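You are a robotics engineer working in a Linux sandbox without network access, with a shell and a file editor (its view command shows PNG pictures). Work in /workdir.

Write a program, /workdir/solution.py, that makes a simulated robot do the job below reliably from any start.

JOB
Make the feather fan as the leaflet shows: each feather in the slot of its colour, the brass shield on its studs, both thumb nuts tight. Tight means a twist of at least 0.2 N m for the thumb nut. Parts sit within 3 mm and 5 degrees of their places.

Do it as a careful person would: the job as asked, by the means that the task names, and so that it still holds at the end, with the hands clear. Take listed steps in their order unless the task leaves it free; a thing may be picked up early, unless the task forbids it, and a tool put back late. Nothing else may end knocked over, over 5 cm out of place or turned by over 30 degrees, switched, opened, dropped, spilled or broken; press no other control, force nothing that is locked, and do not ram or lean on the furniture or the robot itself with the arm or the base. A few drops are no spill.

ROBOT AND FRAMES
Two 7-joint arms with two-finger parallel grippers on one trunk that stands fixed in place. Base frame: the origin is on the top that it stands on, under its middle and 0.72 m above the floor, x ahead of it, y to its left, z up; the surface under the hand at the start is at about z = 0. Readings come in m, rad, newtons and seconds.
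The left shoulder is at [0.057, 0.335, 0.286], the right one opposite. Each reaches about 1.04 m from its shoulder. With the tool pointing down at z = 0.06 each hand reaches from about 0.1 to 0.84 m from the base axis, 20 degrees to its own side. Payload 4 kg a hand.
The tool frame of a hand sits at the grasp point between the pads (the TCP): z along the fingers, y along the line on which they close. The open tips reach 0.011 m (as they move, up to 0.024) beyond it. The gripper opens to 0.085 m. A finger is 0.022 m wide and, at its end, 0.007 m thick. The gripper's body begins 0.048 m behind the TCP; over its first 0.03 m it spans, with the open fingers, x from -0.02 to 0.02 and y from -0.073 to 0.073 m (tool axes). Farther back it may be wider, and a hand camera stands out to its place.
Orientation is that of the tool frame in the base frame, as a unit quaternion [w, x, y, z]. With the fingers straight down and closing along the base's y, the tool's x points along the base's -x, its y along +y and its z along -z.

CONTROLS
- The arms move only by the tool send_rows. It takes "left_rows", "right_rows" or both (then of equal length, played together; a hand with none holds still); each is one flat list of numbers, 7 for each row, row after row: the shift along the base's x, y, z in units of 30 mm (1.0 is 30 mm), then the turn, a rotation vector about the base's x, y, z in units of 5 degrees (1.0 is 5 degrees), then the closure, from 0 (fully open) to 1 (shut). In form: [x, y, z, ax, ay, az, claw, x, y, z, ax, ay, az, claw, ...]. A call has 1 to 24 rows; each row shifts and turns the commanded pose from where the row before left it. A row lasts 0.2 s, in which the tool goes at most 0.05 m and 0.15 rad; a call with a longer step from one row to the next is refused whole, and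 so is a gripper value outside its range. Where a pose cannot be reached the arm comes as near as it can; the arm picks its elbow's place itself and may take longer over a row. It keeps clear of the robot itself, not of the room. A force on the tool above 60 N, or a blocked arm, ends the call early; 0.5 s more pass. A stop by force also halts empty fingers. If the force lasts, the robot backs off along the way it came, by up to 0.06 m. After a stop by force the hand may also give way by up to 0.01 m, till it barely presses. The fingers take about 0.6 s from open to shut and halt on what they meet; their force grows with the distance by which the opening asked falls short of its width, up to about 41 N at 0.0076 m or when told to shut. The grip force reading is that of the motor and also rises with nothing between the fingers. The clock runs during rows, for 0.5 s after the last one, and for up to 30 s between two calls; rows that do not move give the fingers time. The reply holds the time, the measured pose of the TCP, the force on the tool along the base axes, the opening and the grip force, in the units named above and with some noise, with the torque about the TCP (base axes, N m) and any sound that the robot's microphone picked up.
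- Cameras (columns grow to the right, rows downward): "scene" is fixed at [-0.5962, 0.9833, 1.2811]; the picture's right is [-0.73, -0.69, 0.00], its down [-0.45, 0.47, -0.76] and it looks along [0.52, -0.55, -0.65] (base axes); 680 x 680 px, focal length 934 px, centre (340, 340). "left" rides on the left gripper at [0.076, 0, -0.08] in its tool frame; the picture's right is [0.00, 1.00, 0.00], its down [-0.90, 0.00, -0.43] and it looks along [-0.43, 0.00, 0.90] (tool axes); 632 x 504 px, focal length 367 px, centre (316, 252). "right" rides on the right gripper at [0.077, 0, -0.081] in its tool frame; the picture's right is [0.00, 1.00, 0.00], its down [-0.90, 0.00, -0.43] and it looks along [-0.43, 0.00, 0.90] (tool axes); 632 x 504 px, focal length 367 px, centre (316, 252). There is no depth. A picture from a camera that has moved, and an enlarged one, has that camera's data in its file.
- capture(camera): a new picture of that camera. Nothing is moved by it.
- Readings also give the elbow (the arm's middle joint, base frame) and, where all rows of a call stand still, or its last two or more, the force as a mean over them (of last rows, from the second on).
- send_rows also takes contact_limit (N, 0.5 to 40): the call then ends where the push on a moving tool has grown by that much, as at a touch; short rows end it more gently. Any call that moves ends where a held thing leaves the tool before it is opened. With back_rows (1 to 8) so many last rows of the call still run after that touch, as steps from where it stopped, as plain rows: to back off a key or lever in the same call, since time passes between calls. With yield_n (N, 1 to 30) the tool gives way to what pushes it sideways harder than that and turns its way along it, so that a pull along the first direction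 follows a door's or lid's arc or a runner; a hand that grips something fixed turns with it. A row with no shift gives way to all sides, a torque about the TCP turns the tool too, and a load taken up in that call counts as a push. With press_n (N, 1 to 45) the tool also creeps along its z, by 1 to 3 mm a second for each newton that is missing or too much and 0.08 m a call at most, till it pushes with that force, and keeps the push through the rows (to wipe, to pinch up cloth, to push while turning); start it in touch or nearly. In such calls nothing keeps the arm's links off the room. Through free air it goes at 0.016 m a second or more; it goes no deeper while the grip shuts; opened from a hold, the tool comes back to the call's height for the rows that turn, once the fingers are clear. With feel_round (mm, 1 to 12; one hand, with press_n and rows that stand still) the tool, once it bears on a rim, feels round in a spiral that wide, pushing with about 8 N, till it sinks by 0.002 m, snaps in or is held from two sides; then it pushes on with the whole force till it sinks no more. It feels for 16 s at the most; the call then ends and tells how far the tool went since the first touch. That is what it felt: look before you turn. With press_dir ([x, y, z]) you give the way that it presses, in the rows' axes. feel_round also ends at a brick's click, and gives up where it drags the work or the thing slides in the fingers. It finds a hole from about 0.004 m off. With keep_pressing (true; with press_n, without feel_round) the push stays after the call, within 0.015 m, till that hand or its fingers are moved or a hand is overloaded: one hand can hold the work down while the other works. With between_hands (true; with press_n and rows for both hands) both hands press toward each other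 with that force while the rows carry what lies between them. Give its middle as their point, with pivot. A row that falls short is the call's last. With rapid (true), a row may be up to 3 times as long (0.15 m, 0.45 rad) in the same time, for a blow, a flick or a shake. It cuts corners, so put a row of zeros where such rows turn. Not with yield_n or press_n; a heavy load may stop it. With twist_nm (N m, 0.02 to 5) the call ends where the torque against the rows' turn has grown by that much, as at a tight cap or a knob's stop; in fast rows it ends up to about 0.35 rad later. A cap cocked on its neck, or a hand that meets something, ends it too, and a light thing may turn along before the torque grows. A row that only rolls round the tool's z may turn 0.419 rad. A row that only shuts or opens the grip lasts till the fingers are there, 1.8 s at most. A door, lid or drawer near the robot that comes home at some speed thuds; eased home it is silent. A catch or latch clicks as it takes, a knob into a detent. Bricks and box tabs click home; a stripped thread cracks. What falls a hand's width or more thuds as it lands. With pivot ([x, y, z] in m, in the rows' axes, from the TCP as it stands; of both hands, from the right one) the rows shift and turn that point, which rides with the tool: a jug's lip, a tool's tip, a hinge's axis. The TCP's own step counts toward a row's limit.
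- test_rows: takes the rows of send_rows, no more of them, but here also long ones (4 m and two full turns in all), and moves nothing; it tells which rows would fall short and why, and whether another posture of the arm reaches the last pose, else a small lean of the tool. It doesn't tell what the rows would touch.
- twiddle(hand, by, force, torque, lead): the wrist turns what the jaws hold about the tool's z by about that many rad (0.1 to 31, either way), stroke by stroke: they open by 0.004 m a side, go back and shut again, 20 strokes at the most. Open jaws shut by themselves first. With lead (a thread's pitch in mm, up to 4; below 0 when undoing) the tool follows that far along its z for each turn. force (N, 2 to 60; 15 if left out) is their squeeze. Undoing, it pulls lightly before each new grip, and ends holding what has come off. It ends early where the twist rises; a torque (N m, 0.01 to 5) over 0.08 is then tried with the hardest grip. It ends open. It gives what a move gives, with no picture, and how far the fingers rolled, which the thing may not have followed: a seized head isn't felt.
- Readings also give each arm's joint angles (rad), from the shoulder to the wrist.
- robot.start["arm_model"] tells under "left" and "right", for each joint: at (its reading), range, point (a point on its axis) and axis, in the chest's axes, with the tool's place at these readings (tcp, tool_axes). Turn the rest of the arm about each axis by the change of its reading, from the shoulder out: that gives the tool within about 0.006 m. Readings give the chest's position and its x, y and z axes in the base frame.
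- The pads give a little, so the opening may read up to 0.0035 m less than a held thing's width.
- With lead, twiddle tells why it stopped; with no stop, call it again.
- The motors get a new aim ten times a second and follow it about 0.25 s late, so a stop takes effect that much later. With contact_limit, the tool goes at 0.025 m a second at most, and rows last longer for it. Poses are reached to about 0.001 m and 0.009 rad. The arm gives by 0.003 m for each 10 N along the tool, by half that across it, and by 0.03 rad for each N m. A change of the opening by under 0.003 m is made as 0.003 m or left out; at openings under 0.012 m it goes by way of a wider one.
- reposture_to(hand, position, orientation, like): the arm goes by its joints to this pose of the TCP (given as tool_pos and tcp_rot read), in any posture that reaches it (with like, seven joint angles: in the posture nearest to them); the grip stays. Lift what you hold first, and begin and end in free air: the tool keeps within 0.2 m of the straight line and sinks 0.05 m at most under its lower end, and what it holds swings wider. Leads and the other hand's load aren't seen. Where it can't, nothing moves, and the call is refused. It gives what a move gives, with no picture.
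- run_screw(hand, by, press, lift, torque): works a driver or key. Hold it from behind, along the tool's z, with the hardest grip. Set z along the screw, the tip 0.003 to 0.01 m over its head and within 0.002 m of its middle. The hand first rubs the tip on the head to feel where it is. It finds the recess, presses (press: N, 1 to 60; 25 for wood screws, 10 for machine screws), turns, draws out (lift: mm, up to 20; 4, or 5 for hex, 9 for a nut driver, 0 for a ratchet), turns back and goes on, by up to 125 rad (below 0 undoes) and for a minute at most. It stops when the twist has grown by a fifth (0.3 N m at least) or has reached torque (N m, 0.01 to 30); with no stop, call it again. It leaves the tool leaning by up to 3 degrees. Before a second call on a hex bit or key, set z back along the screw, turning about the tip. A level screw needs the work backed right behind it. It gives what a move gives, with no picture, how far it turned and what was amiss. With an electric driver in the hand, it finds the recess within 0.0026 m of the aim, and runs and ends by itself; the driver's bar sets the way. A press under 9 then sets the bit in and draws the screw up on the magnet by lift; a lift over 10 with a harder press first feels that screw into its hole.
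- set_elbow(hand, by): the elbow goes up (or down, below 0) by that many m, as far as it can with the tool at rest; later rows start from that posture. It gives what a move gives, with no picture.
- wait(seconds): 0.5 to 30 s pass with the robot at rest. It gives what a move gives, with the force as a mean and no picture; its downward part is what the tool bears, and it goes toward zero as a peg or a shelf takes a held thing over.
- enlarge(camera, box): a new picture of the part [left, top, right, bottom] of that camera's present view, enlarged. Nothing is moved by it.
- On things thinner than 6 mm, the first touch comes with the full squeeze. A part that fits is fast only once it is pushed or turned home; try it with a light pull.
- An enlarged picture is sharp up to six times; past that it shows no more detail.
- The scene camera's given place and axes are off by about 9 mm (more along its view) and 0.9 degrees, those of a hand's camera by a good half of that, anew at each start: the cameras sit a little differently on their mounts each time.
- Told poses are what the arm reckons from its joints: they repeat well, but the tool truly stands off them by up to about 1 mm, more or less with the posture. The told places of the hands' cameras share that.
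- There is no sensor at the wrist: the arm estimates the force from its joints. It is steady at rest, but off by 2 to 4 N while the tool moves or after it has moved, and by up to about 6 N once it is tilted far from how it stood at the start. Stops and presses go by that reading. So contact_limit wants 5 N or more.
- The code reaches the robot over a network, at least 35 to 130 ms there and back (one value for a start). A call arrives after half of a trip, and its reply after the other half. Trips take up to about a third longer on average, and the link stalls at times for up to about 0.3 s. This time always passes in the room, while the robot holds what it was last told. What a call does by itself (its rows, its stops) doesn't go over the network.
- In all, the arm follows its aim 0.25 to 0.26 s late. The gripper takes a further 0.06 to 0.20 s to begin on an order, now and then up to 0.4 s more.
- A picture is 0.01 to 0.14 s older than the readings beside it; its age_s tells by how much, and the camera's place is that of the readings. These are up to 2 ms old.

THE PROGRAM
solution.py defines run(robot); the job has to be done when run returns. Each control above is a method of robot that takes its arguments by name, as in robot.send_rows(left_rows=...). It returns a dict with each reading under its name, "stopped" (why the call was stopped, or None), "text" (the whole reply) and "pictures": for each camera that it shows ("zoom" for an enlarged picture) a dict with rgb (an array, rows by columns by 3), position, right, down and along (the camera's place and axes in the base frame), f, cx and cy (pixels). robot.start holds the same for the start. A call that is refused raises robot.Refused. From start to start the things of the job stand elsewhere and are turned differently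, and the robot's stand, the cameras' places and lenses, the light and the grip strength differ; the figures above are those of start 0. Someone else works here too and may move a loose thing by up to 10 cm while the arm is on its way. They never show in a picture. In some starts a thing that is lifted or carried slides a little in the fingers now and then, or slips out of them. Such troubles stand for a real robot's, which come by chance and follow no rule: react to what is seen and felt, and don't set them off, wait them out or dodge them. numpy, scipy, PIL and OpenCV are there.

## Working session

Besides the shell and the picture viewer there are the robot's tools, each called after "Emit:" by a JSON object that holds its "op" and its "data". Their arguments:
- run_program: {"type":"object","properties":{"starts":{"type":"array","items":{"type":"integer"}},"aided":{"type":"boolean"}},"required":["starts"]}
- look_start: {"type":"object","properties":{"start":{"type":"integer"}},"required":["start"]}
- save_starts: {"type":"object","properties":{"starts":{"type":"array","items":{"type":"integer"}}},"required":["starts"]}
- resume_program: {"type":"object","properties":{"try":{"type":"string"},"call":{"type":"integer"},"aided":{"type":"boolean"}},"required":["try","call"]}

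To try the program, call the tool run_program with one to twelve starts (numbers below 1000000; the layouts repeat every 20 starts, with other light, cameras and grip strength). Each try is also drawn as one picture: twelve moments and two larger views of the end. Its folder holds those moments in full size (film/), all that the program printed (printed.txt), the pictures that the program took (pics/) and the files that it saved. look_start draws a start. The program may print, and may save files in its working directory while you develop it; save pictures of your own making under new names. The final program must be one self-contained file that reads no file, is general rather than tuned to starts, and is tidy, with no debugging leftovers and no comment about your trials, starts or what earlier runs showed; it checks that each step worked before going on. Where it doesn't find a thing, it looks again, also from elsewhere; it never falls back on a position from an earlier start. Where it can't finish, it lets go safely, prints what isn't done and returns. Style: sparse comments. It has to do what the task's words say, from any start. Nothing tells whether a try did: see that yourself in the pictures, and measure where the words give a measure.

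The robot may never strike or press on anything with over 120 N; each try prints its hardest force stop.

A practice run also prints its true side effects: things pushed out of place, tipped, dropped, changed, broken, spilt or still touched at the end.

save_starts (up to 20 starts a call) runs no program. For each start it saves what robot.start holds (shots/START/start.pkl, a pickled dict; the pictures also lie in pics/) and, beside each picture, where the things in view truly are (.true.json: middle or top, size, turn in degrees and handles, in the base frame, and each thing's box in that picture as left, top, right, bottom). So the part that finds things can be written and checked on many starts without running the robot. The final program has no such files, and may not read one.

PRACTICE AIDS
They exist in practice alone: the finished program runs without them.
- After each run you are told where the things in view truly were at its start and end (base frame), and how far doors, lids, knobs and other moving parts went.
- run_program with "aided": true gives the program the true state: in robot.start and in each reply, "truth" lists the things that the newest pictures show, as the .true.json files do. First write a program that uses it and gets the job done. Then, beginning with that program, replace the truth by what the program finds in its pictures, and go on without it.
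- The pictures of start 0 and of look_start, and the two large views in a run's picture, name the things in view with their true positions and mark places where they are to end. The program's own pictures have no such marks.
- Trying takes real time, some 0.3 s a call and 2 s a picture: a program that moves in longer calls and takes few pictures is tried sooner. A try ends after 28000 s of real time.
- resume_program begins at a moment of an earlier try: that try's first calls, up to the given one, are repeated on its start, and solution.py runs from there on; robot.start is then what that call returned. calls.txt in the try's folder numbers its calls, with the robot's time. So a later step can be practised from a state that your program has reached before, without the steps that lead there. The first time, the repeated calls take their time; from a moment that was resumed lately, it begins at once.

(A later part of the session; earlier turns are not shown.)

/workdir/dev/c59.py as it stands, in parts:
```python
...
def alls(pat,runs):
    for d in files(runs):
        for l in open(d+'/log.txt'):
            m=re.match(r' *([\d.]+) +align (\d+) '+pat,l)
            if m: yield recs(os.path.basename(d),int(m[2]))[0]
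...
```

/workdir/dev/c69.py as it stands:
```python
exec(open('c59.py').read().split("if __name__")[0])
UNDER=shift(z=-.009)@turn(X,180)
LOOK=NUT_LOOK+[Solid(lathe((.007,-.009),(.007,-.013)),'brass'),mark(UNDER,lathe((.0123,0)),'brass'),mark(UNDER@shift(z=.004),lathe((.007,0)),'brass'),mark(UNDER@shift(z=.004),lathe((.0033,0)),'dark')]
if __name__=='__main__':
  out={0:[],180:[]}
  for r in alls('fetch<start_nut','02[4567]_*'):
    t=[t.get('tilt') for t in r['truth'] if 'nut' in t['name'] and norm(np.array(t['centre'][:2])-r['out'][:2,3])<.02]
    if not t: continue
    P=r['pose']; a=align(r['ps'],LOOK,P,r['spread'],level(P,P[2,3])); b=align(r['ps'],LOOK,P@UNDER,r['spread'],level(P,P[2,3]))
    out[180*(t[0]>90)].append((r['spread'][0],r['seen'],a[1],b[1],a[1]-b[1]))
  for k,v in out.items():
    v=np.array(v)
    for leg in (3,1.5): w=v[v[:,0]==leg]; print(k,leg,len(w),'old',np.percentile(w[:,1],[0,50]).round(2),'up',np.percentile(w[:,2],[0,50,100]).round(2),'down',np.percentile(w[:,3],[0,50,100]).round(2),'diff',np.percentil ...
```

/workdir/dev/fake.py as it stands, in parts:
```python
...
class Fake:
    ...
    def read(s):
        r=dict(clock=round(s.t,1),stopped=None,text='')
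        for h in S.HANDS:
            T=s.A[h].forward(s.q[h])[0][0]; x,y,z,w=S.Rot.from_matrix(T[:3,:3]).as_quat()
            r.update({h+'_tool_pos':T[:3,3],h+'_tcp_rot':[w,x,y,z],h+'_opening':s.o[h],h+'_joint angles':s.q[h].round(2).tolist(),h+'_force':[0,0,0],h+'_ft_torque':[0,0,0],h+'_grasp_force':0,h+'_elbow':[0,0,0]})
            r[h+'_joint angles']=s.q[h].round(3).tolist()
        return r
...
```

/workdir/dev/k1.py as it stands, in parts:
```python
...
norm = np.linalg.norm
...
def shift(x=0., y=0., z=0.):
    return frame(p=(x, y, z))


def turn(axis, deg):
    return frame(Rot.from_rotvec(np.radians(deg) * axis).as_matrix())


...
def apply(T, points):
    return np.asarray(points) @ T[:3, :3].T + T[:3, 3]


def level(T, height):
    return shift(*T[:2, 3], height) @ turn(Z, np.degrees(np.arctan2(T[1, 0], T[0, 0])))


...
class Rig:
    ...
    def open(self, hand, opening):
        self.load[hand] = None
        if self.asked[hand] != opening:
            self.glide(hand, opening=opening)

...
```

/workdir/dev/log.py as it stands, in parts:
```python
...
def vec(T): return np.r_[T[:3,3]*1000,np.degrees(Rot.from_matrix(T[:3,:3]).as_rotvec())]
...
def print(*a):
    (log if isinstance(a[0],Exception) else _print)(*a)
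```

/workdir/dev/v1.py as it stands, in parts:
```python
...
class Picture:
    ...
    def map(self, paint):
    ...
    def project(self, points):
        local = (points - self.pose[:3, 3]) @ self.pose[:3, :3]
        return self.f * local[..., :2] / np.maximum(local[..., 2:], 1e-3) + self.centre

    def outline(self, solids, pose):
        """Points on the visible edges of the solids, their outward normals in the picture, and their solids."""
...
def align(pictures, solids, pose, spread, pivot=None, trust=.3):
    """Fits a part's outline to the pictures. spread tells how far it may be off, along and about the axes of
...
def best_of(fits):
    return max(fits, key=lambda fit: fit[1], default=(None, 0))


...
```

```bash
cd /workdir/dev; cat > c70.py <<'EOF'
exec(open('c69.py').read().split("if __name__=='__main__':\n  out")[0])
head,top,hole,hub,under,face,hole2=LOOK
data=[]
for r in alls('fetch<start_nut','02[4567]_*'):
    t=[t.get('tilt') for t in r['truth'] if 'nut' in t['name'] and norm(np.array(t['centre'][:2])-r['out'][:2,3])<.02]
    if t: data.append((r,180*(t[0]>90)))
for name,L in (('noface',[head,top,hole,hub,under,hole2]),('nohub',[head,top,hole,under,hole2]),('noface 2hole',[head,top,hole,hole,hub,under,hole2,hole2]),('face only',[head,top,hole,under,face,hole2])):
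  out={0:[],180:[]}
  for r,k in data:
    P=r['pose']; a=align(r['ps'],L,P,r['spread'],level(P,P[2,3])); b=align(r['ps'],L,P@UNDER,r['spread'],level(P,P[2,3]))
    out[k].append((r['spread'][0],r['seen'],a[1],b[1],a[1]-b[1]))
  for k,v in out.items():
    v=np.array(v)
    for leg in (3,1.5): w=v[v[:,0]==leg]; print(name,k,leg,len(w),'up',np.percentile(w[:,2],[0,50,100]).round(2),'down',np.percentile(w[:,3],[0,50,100]).round(2),'diff',np.percentile(w[:,4],[0,5,50,95,100]).round(2))
EOF
python c70.py
```

```text
noface 0 3 63 up [0.36 0.47 0.54] down [0.26 0.33 0.39] diff [0.08 0.1  0.13 0.15 0.16]
noface 0 1.5 61 up [0.4  0.47 0.54] down [0.28 0.33 0.38] diff [0.1  0.12 0.14 0.15 0.18]
noface 180 3 8 up [0.33 0.39 0.46] down [0.38 0.44 0.49] diff [-0.07 -0.06 -0.05 -0.03 -0.02]
noface 180 1.5 8 up [0.34 0.37 0.41] down [0.37 0.4  0.44] diff [-0.05 -0.05 -0.03 -0.02 -0.02]
nohub 0 3 63 up [0.36 0.47 0.54] down [0.31 0.4  0.48] diff [0.03 0.04 0.06 0.08 0.08]
nohub 0 1.5 61 up [0.4  0.47 0.54] down [0.31 0.4  0.46] diff [0.05 0.06 0.07 0.08 0.11]
nohub 180 3 8 up [0.33 0.39 0.46] down [0.38 0.44 0.51] diff [-0.06 -0.06 -0.05 -0.05 -0.05]
nohub 180 1.5 8 up [0.34 0.37 0.41] down [0.38 0.43 0.47] diff [-0.07 -0.07 -0.06 -0.04 -0.04]
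noface 2hole 0 3 63 up [0.37 0.49 0.55] down [0.25 0.31 0.37] diff [0.1  0.13 0.17 0.2  0.21]
noface 2hole 0 1.5 61 up [0.43 0.5  0.56] down [0.27 0.31 0.36] diff [0.14 0.16 0.19 0.21 0.23]
noface 2hole 180 3 8 up [0.31 0.36 0.43] down [0.39 0.46 0.5 ] diff [-0.1  -0.1  -0.09 -0.06 -0.06]
noface 2hole 180 1.5 8 up [0.32 0.34 0.38] down [0.4  0.43 0.46] diff [-0.11 -0.1  -0.08 -0.07 -0.07]
face only 0 3 63 up [0.36 0.47 0.54] down [0.26 0.34 0.4 ] diff [0.08 0.1  0.12 0.14 0.15]
face only 0 1.5 61 up [0.4  0.47 0.54] down [0.28 0.34 0.39] diff [0.09 0.11 0.13 0.14 0.17]
face only 180 3 8 up [0.33 0.39 0.46] down [0.39 0.44 0.5 ] diff [-0.07 -0.07 -0.06 -0.04 -0.04]
face only 180 1.5 8 up [0.34 0.37 0.41] down [0.38 0.41 0.44] diff [-0.06 -0.06 -0.04 -0.03 -0.03]
```

```bash
cd /workdir/dev; cat > c71.py <<'EOF'
exec(open('c69.py').read().split("if __name__=='__main__':\n  out")[0])
head,top,hole,hub,under,face,hole2=LOOK
L=[head,top,hole,hole,hub,under,hole2,hole2]
def nut_lying(angle): return shift(z={0: .0085, 90: .0128, 180: .0045}[angle]) @ turn(Y, angle) @ shift(z=.0045)
rs=[]
for run in ('026_start88','026_start89','024_start66'):
 for r in alls('find_nuts<seek',run):
    P=r['pose']; t=[(t['centre'],t.get('yaw'),t.get('tilt')) for t in r['truth'] if 'nut' in t['name'] and norm(np.array(t['centre'][:2])-P[:2,3])<.02]
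    if len(r['ps'])>3: continue
    t0=time.time(); ps=r['ps']; G=shift(*P[:3,3])@shift(z=-.013)
    up=align(ps,L,P,(2,2,2,0,0,0)); dn=align(ps,L,P@UNDER,(2,2,2,0,0,0))
    side=best_of(align(ps,L,G@turn(Z,a)@nut_lying(90),(3,3,3,0,0,10),G) for a in range(0,360,30))
    s2=align(ps,L,side[0],(1,1,1,0,0,4),level(side[0],side[0][2,3]))
    print(r['f'][14:],vec(P)[:3].round(),'old %.2f up %.2f dn %.2f side %.2f %.2f'%(r['seen'],up[1],dn[1],side[1],s2[1]),(apply(s2[0],-.0065*Z)*1000).round(),s2[0][:2,2].round(2),t,'%.1fs'%(time.time()-t0))
    if t and t[0][2]==90: rs.append(dict(r,solids=L,out=s2[0],seen=s2[1]))
ims=[]
for r in rs[:4]:
  for p in r['ps']:
    im=np.clip(p.rgb*255*1.3,0,255).astype(np.uint8); c=p.project(r['out'][:3,3]).astype(int)
    im=cv2.resize(cv2.getRectSubPix(im,(60,60),tuple(map(float,c))),None,fx=5,fy=5,interpolation=cv2.INTER_CUBIC)
    for u in p.project(p.outline(L,r['out'])[0]): cv2.circle(im,tuple((((u-c+29.5)*5+2)*16).astype(int)),24,(0,255,255),-1,cv2.LINE_AA,4)
    ims.append(im)
while len(ims)%6: ims.append(ims[0]*0)
cv2.imwrite('/workdir/pics/m.png',np.vstack([np.hstack(ims[i:i+6]) for i in range(0,len(ims),6)])[...,::-1])
EOF
python c71.py > /tmp/o71.txt; grep -v '\[\] ' /tmp/o71.txt | awk '!s[$2 $3 $4]++' | cut -c1-200 | head -40; echo FALSE; grep '\[\] ' /tmp/o71.txt | sed -E 's/.*(old.*side [0-9.]+ [0-9.]+).*/\1/' | awk '{if($4>u)u=$4; if($6>d)d=$6; if($8>s)s=$8; if($9>t)t=$9} END{print NR,u,d,s,t}'; grep '\[\] ' /tmp/o71.txt | awk '{for(i=1;i<=NF;i++) if($i=="side") print $(i+2),$0}' | sort -rn | head -8 | cut -c1-170
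```

```text
026_start88/a0037.pkl [215. 202.  19.] old 0.46 up 0.37 dn 0.32 side 0.29 0.29 [210. 200.  18.] [0.89 0.45] [([0.215, 0.201, 0.016], -101.0, 180)] 0.6s
026_start88/a0038.pkl [221. 166.  19.] old 0.44 up 0.35 dn 0.31 side 0.28 0.28 [222. 170.  18.] [-0.44 -0.9 ] [([0.22, 0.166, 0.016], 14.0, 180)] 0.5s
026_start88/a0039.pkl [215. 168.  34.] old 0.19 up 0.17 dn 0.21 side 0.30 0.30 [216. 169.  32.] [-1.   -0.01] [([0.22, 0.166, 0.016], 14.0, 180)] 0.5s
026_start88/a0040.pkl [214. 204.  35.] old 0.21 up 0.19 dn 0.19 side 0.30 0.30 [210. 202.  32.] [-1.   -0.01] [([0.215, 0.201, 0.016], -101.0, 180)] 0.6s
026_start88/a0051.pkl [195. 125.  21.] old 0.48 up 0.40 dn 0.34 side 0.30 0.30 [196. 128.  19.] [-0.52 -0.85] [([0.195, 0.124, 0.016], 83.0, 180)] 0.6s
026_start88/a0052.pkl [188. 126.  39.] old 0.25 up 0.22 dn 0.22 side 0.23 0.23 [192. 126.  38.] [-1.    0.04] [([0.195, 0.124, 0.016], 83.0, 180)] 0.6s
026_start88/a0053.pkl [273.  16.  48.] old 0.35 up 0.30 dn 0.30 side 0.25 0.25 [275.  21.  45.] [-0.58 -0.82] [([0.272, 0.017, 0.046], -15.0, 180)] 0.6s
026_start88/a0058.pkl [221. 157.  18.] old 0.17 up 0.14 dn 0.19 side 0.32 0.34 [222. 157.  16.] [1.   0.04] [([0.221, 0.157, 0.021], 93.0, 90)] 0.5s
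026_start88/a0059.pkl [272.  16.  49.] old 0.36 up 0.31 dn 0.32 side 0.24 0.24 [267.  20.  47.] [ 0.91 -0.42] [([0.272, 0.017, 0.046], -15.0, 180)] 0.6s
026_start88/a0066.pkl [220. 157.  22.] old 0.17 up 0.15 dn 0.18 side 0.28 0.29 [219. 158.  21.] [-0.87 -0.49] [([0.221, 0.157, 0.021], 93.0, 90)] 0.6s
026_start88/a0067.pkl [270.  14.  43.] old 0.27 up 0.24 dn 0.24 side 0.26 0.26 [275.  18.  41.] [-0.9  -0.43] [([0.272, 0.017, 0.046], -15.0, 180)] 0.5s
026_start88/a0069.pkl [268.   9.  27.] old 0.29 up 0.25 dn 0.24 side 0.26 0.26 [274.  13.  26.] [-0.9  -0.44] [([0.272, 0.017, 0.046], -15.0, 180)] 0.4s
026_start88/a0071.pkl [220. 156.  22.] old 0.15 up 0.16 dn 0.17 side 0.32 0.32 [222. 156.  18.] [1.   0.04] [([0.221, 0.157, 0.021], 93.0, 90)] 0.5s
026_start88/a0072.pkl [273.  14.  47.] old 0.36 up 0.30 dn 0.33 side 0.26 0.26 [272.  14.  45.] [0. 1.] [([0.272, 0.017, 0.046], -15.0, 180)] 0.5s
026_start88/a0079.pkl [273.  16.  49.] old 0.40 up 0.33 dn 0.33 side 0.24 0.24 [276.  20.  47.] [-0.9  -0.43] [([0.272, 0.017, 0.046], -15.0, 180)] 0.5s
026_start88/a0080.pkl [220. 158.  21.] old 0.15 up 0.14 dn 0.18 side 0.28 0.28 [221. 157.  21.] [-1.   -0.03] [([0.221, 0.157, 0.021], 93.0, 90)] 0.6s
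026_start88/a0081.pkl [269.   8.  25.] old 0.28 up 0.25 dn 0.24 side 0.24 0.25 [273.   6.  23.] [-0.83  0.56] [([0.272, 0.017, 0.046], -15.0, 180)] 0.5s
026_start88/a0084.pkl [219. 158.  22.] old 0.15 up 0.14 dn 0.17 side 0.31 0.31 [222. 158.  19.] [1.   0.02] [([0.221, 0.157, 0.021], 93.0, 90)] 0.6s
026_start88/a0094.pkl [269.   8.  26.] old 0.28 up 0.25 dn 0.24 side 0.25 0.25 [272.   7.  25.] [-0.84  0.54] [([0.272, 0.017, 0.046], -15.0, 180)] 0.5s
026_start88/a0097.pkl [220. 157.  20.] old 0.14 up 0.16 dn 0.17 side 0.33 0.33 [222. 156.  18.] [1.   0.05] [([0.221, 0.157, 0.021], 93.0, 90)] 0.6s
026_start88/a0105.pkl [220. 158.  23.] old 0.15 up 0.18 dn 0.18 side 0.28 0.29 [221. 158.  21.] [-1.   -0.03] [([0.221, 0.157, 0.021], 93.0, 90)] 0.6s
026_start88/a0106.pkl [272.  16.  48.] old 0.39 up 0.32 dn 0.34 side 0.26 0.26 [276.  20.  47.] [-0.9  -0.44] [([0.272, 0.017, 0.046], -15.0, 180)] 0.5s
026_start88/a0110.pkl [220. 158.  20.] old 0.17 up 0.14 dn 0.16 side 0.34 0.33 [222. 157.  18.] [1.   0.06] [([0.221, 0.157, 0.021], 93.0, 90)] 0.5s
026_start88/a0113.pkl [269.  18.  41.] old 0.24 up 0.20 dn 0.21 side 0.29 0.30 [265.  16.  41.] [0.81 0.58] [([0.272, 0.017, 0.046], -15.0, 180)] 0.4s
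026_start88/a0119.pkl [272.  15.  48.] old 0.40 up 0.33 dn 0.34 side 0.23 0.24 [275.  19.  46.] [-0.88 -0.48] [([0.272, 0.017, 0.046], -15.0, 180)] 0.4s
026_start88/a0124.pkl [272.  15.  49.] old 0.37 up 0.31 dn 0.33 side 0.23 0.23 [273.  19.  46.] [-1.   -0.02] [([0.272, 0.017, 0.046], -15.0, 180)] 0.4s
026_start88/a0125.pkl [277.   2.  21.] old 0.23 up 0.20 dn 0.23 side 0.26 0.26 [277.   2.  22.] [-0.86 -0.51] [([0.272, 0.017, 0.046], -15.0, 180)] 0.4s
026_start88/a0131.pkl [220. 157.  21.] old 0.17 up 0.15 dn 0.19 side 0.28 0.28 [221. 157.  21.] [-1.   -0.05] [([0.221, 0.157, 0.021], 93.0, 90)] 0.6s
026_start88/a0134.pkl [270.  14.  41.] old 0.27 up 0.24 dn 0.23 side 0.25 0.26 [275.  14.  40.] [-0.86  0.51] [([0.272, 0.017, 0.046], -15.0, 180)] 0.4s
026_start88/a0139.pkl [215. 162.  38.] old 0.15 up 0.13 dn 0.16 side 0.29 0.29 [217. 162.  38.] [-1.   -0.01] [([0.221, 0.157, 0.021], 93.0, 90)] 0.5s
026_start88/a0149.pkl [220. 157.  18.] old 0.14 up 0.15 dn 0.18 side 0.35 0.34 [222. 157.  17.] [1.   0.04] [([0.221, 0.157, 0.021], 93.0, 90)] 0.5s
026_start88/a0150.pkl [273.  15.  48.] old 0.35 up 0.30 dn 0.33 side 0.24 0.24 [272.  15.  45.] [0.01 1.  ] [([0.272, 0.017, 0.046], -15.0, 180)] 0.4s
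026_start88/a0151.pkl [277.   2.  22.] old 0.25 up 0.23 dn 0.25 side 0.27 0.27 [278.   2.  22.] [-0.85 -0.53] [([0.272, 0.017, 0.046], -15.0, 180)] 0.4s
026_start89/a0032.pkl [175. 180.  21.] old 0.41 up 0.35 dn 0.31 side 0.25 0.26 [180. 180.  23.] [-1.   -0.06] [([0.175, 0.179, 0.016], 150.0, 180)] 0.5s
026_start89/a0033.pkl [172. 173.  36.] old 0.18 up 0.17 dn 0.17 side 0.21 0.21 [174. 174.  33.] [-0.85 -0.53] [([0.175, 0.179, 0.016], 150.0, 180)] 0.5s
026_start89/a0051.pkl [270.  13.  43.] old 0.30 up 0.26 dn 0.24 side 0.25 0.25 [276.  13.  41.] [-0.85  0.52] [([0.272, 0.017, 0.046], -155.0, 180)] 0.4s
026_start89/a0053.pkl [269.   7.  27.] old 0.28 up 0.24 dn 0.23 side 0.23 0.24 [267.   8.  28.] [0.99 0.12] [([0.272, 0.017, 0.046], -155.0, 180)] 0.4s
026_start89/a0057.pkl [265.  54.  45.] old 0.37 up 0.33 dn 0.25 side 0.27 0.27 [268.  57.  43.] [-0.83 -0.56] [([0.264, 0.056, 0.041], -99.0, 0)] 0.5s
026_start89/a0058.pkl [276.   2.  25.] old 0.26 up 0.22 dn 0.21 side 0.23 0.24 [278.   2.  26.] [-0.89 -0.45] [([0.272, 0.017, 0.046], -155.0, 180)] 0.4s
026_start89/a0059.pkl [273.  12.  45.] old 0.33 up 0.27 dn 0.27 side 0.23 0.24 [270.  15.  41.] [ 0.43 -0.9 ] [([0.272, 0.017, 0.046], -155.0, 180)] 0.5s
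FALSE
145 0.25 0.26 0.33 0.33
0.33 026_start88/a0159.pkl [269. 156.  36.] old 0.21 up 0.19 dn 0.19 side 0.33 0.33 [266. 156.  36.] [-1.    0.02] [] 0.5s
0.33 026_start88/a0093.pkl [269. 157.  37.] old 0.21 up 0.18 dn 0.17 side 0.33 0.33 [266. 156.  38.] [-1.    0.04] [] 0.5s
0.32 026_start88/a0147.pkl [269. 157.  37.] old 0.22 up 0.18 dn 0.19 side 0.32 0.32 [266. 156.  37.] [-1.    0.03] [] 0.5s
0.32 026_start88/a0108.pkl [269. 156.  37.] old 0.21 up 0.18 dn 0.18 side 0.32 0.32 [266. 156.  37.] [-1.    0.05] [] 0.5s
0.32 026_start88/a0068.pkl [269. 156.  38.] old 0.20 up 0.18 dn 0.17 side 0.32 0.32 [266. 156.  37.] [-1.    0.05] [] 0.5s
0.31 026_start88/a0133.pkl [268. 156.  38.] old 0.20 up 0.19 dn 0.18 side 0.31 0.31 [266. 157.  38.] [-1.    0.04] [] 0.5s
0.31 026_start88/a0121.pkl [269. 157.  36.] old 0.21 up 0.18 dn 0.18 side 0.31 0.31 [266. 156.  36.] [-1.    0.04] [] 0.5s
0.31 026_start88/a0082.pkl [269. 157.  37.] old 0.19 up 0.18 dn 0.18 side 0.31 0.31 [266. 156.  36.] [-1.    0.04] [] 0.5s
```

```bash
cd /workdir/dev; ls; cat build.sh; wc -l k1.py w1.py v1.py v2.py j0.py j1.py; cat modes.py
```

```text
att.py
ba.py
base.py
base2.py
build.sh
c1.py
c10.py
c11.py
c12.py
c13.py
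c14.py
c15.py
c16.py
c17.py
c18.py
c19.py
c2.py
c20.py
c21.py
c22.py
c23.py
c24.py
c25.py
c26.py
c27.py
c28.py
c29.py
c3.py
c30.py
c31.py
c32.py
c32b.py
c33.py
c34.py
c35.py
c36.py
c37.py
c38.py
c39.py
c4.py
c40.py
c41.py
c42.py
c43.py
c44.py
c45.py
c46.py
c47.py
c48.py
c49.py
c5.py
c50.py
c51.py
c52.py
c53.py
c54.py
c55.py
c56.py
c57.py
c58.py
c59.py
c6.py
c60.py
c61.py
c62.py
c63.py
c64.py
c65.py
c66.py
c67.py
c68.py
c69.py
c7.py
c70.py
c71.py
c8.py
c9.py
cal2.pkl
ctl.py
d0.py
dry.py
dry2.py
e19.py
e20.py
e21.py
e22.py
e24.py
fake.py
j0.py
j1.py
k1.py
kin.py
lg.py
log.py
m2.py
meas.py
modes.py
mont.py
mounts.pkl
old
post.pkl
r2.py
r3.py
r4.py
reach.py
rect.py
s1.py
s2.py
sh.py
sm.sh
st.py
start.py
t1.py
t2.py
t3.py
t4.py
t5.py
t6.py
v1.py
v2.py
w1.py
x0.py
x1.py
x2.py
x3.py
x4.py
x5.py
#!/bin/sh
# build.sh [extra dev files]: without arguments gives the final program
cd /workdir/dev; cat k1.py w1.py v1.py v2.py j0.py j1.py "$@" > /workdir/solution.py; python -m pyflakes /workdir/solution.py 2>/dev/null; python -c "import ast;ast.parse(open('/workdir/solution.py').read())"; wc -l /workdir/solution.py
  391 k1.py
   93 w1.py
  250 v1.py
  166 v2.py
   90 j0.py
  733 j1.py
 1723 total
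LIMIT=2600; MODES={}
```

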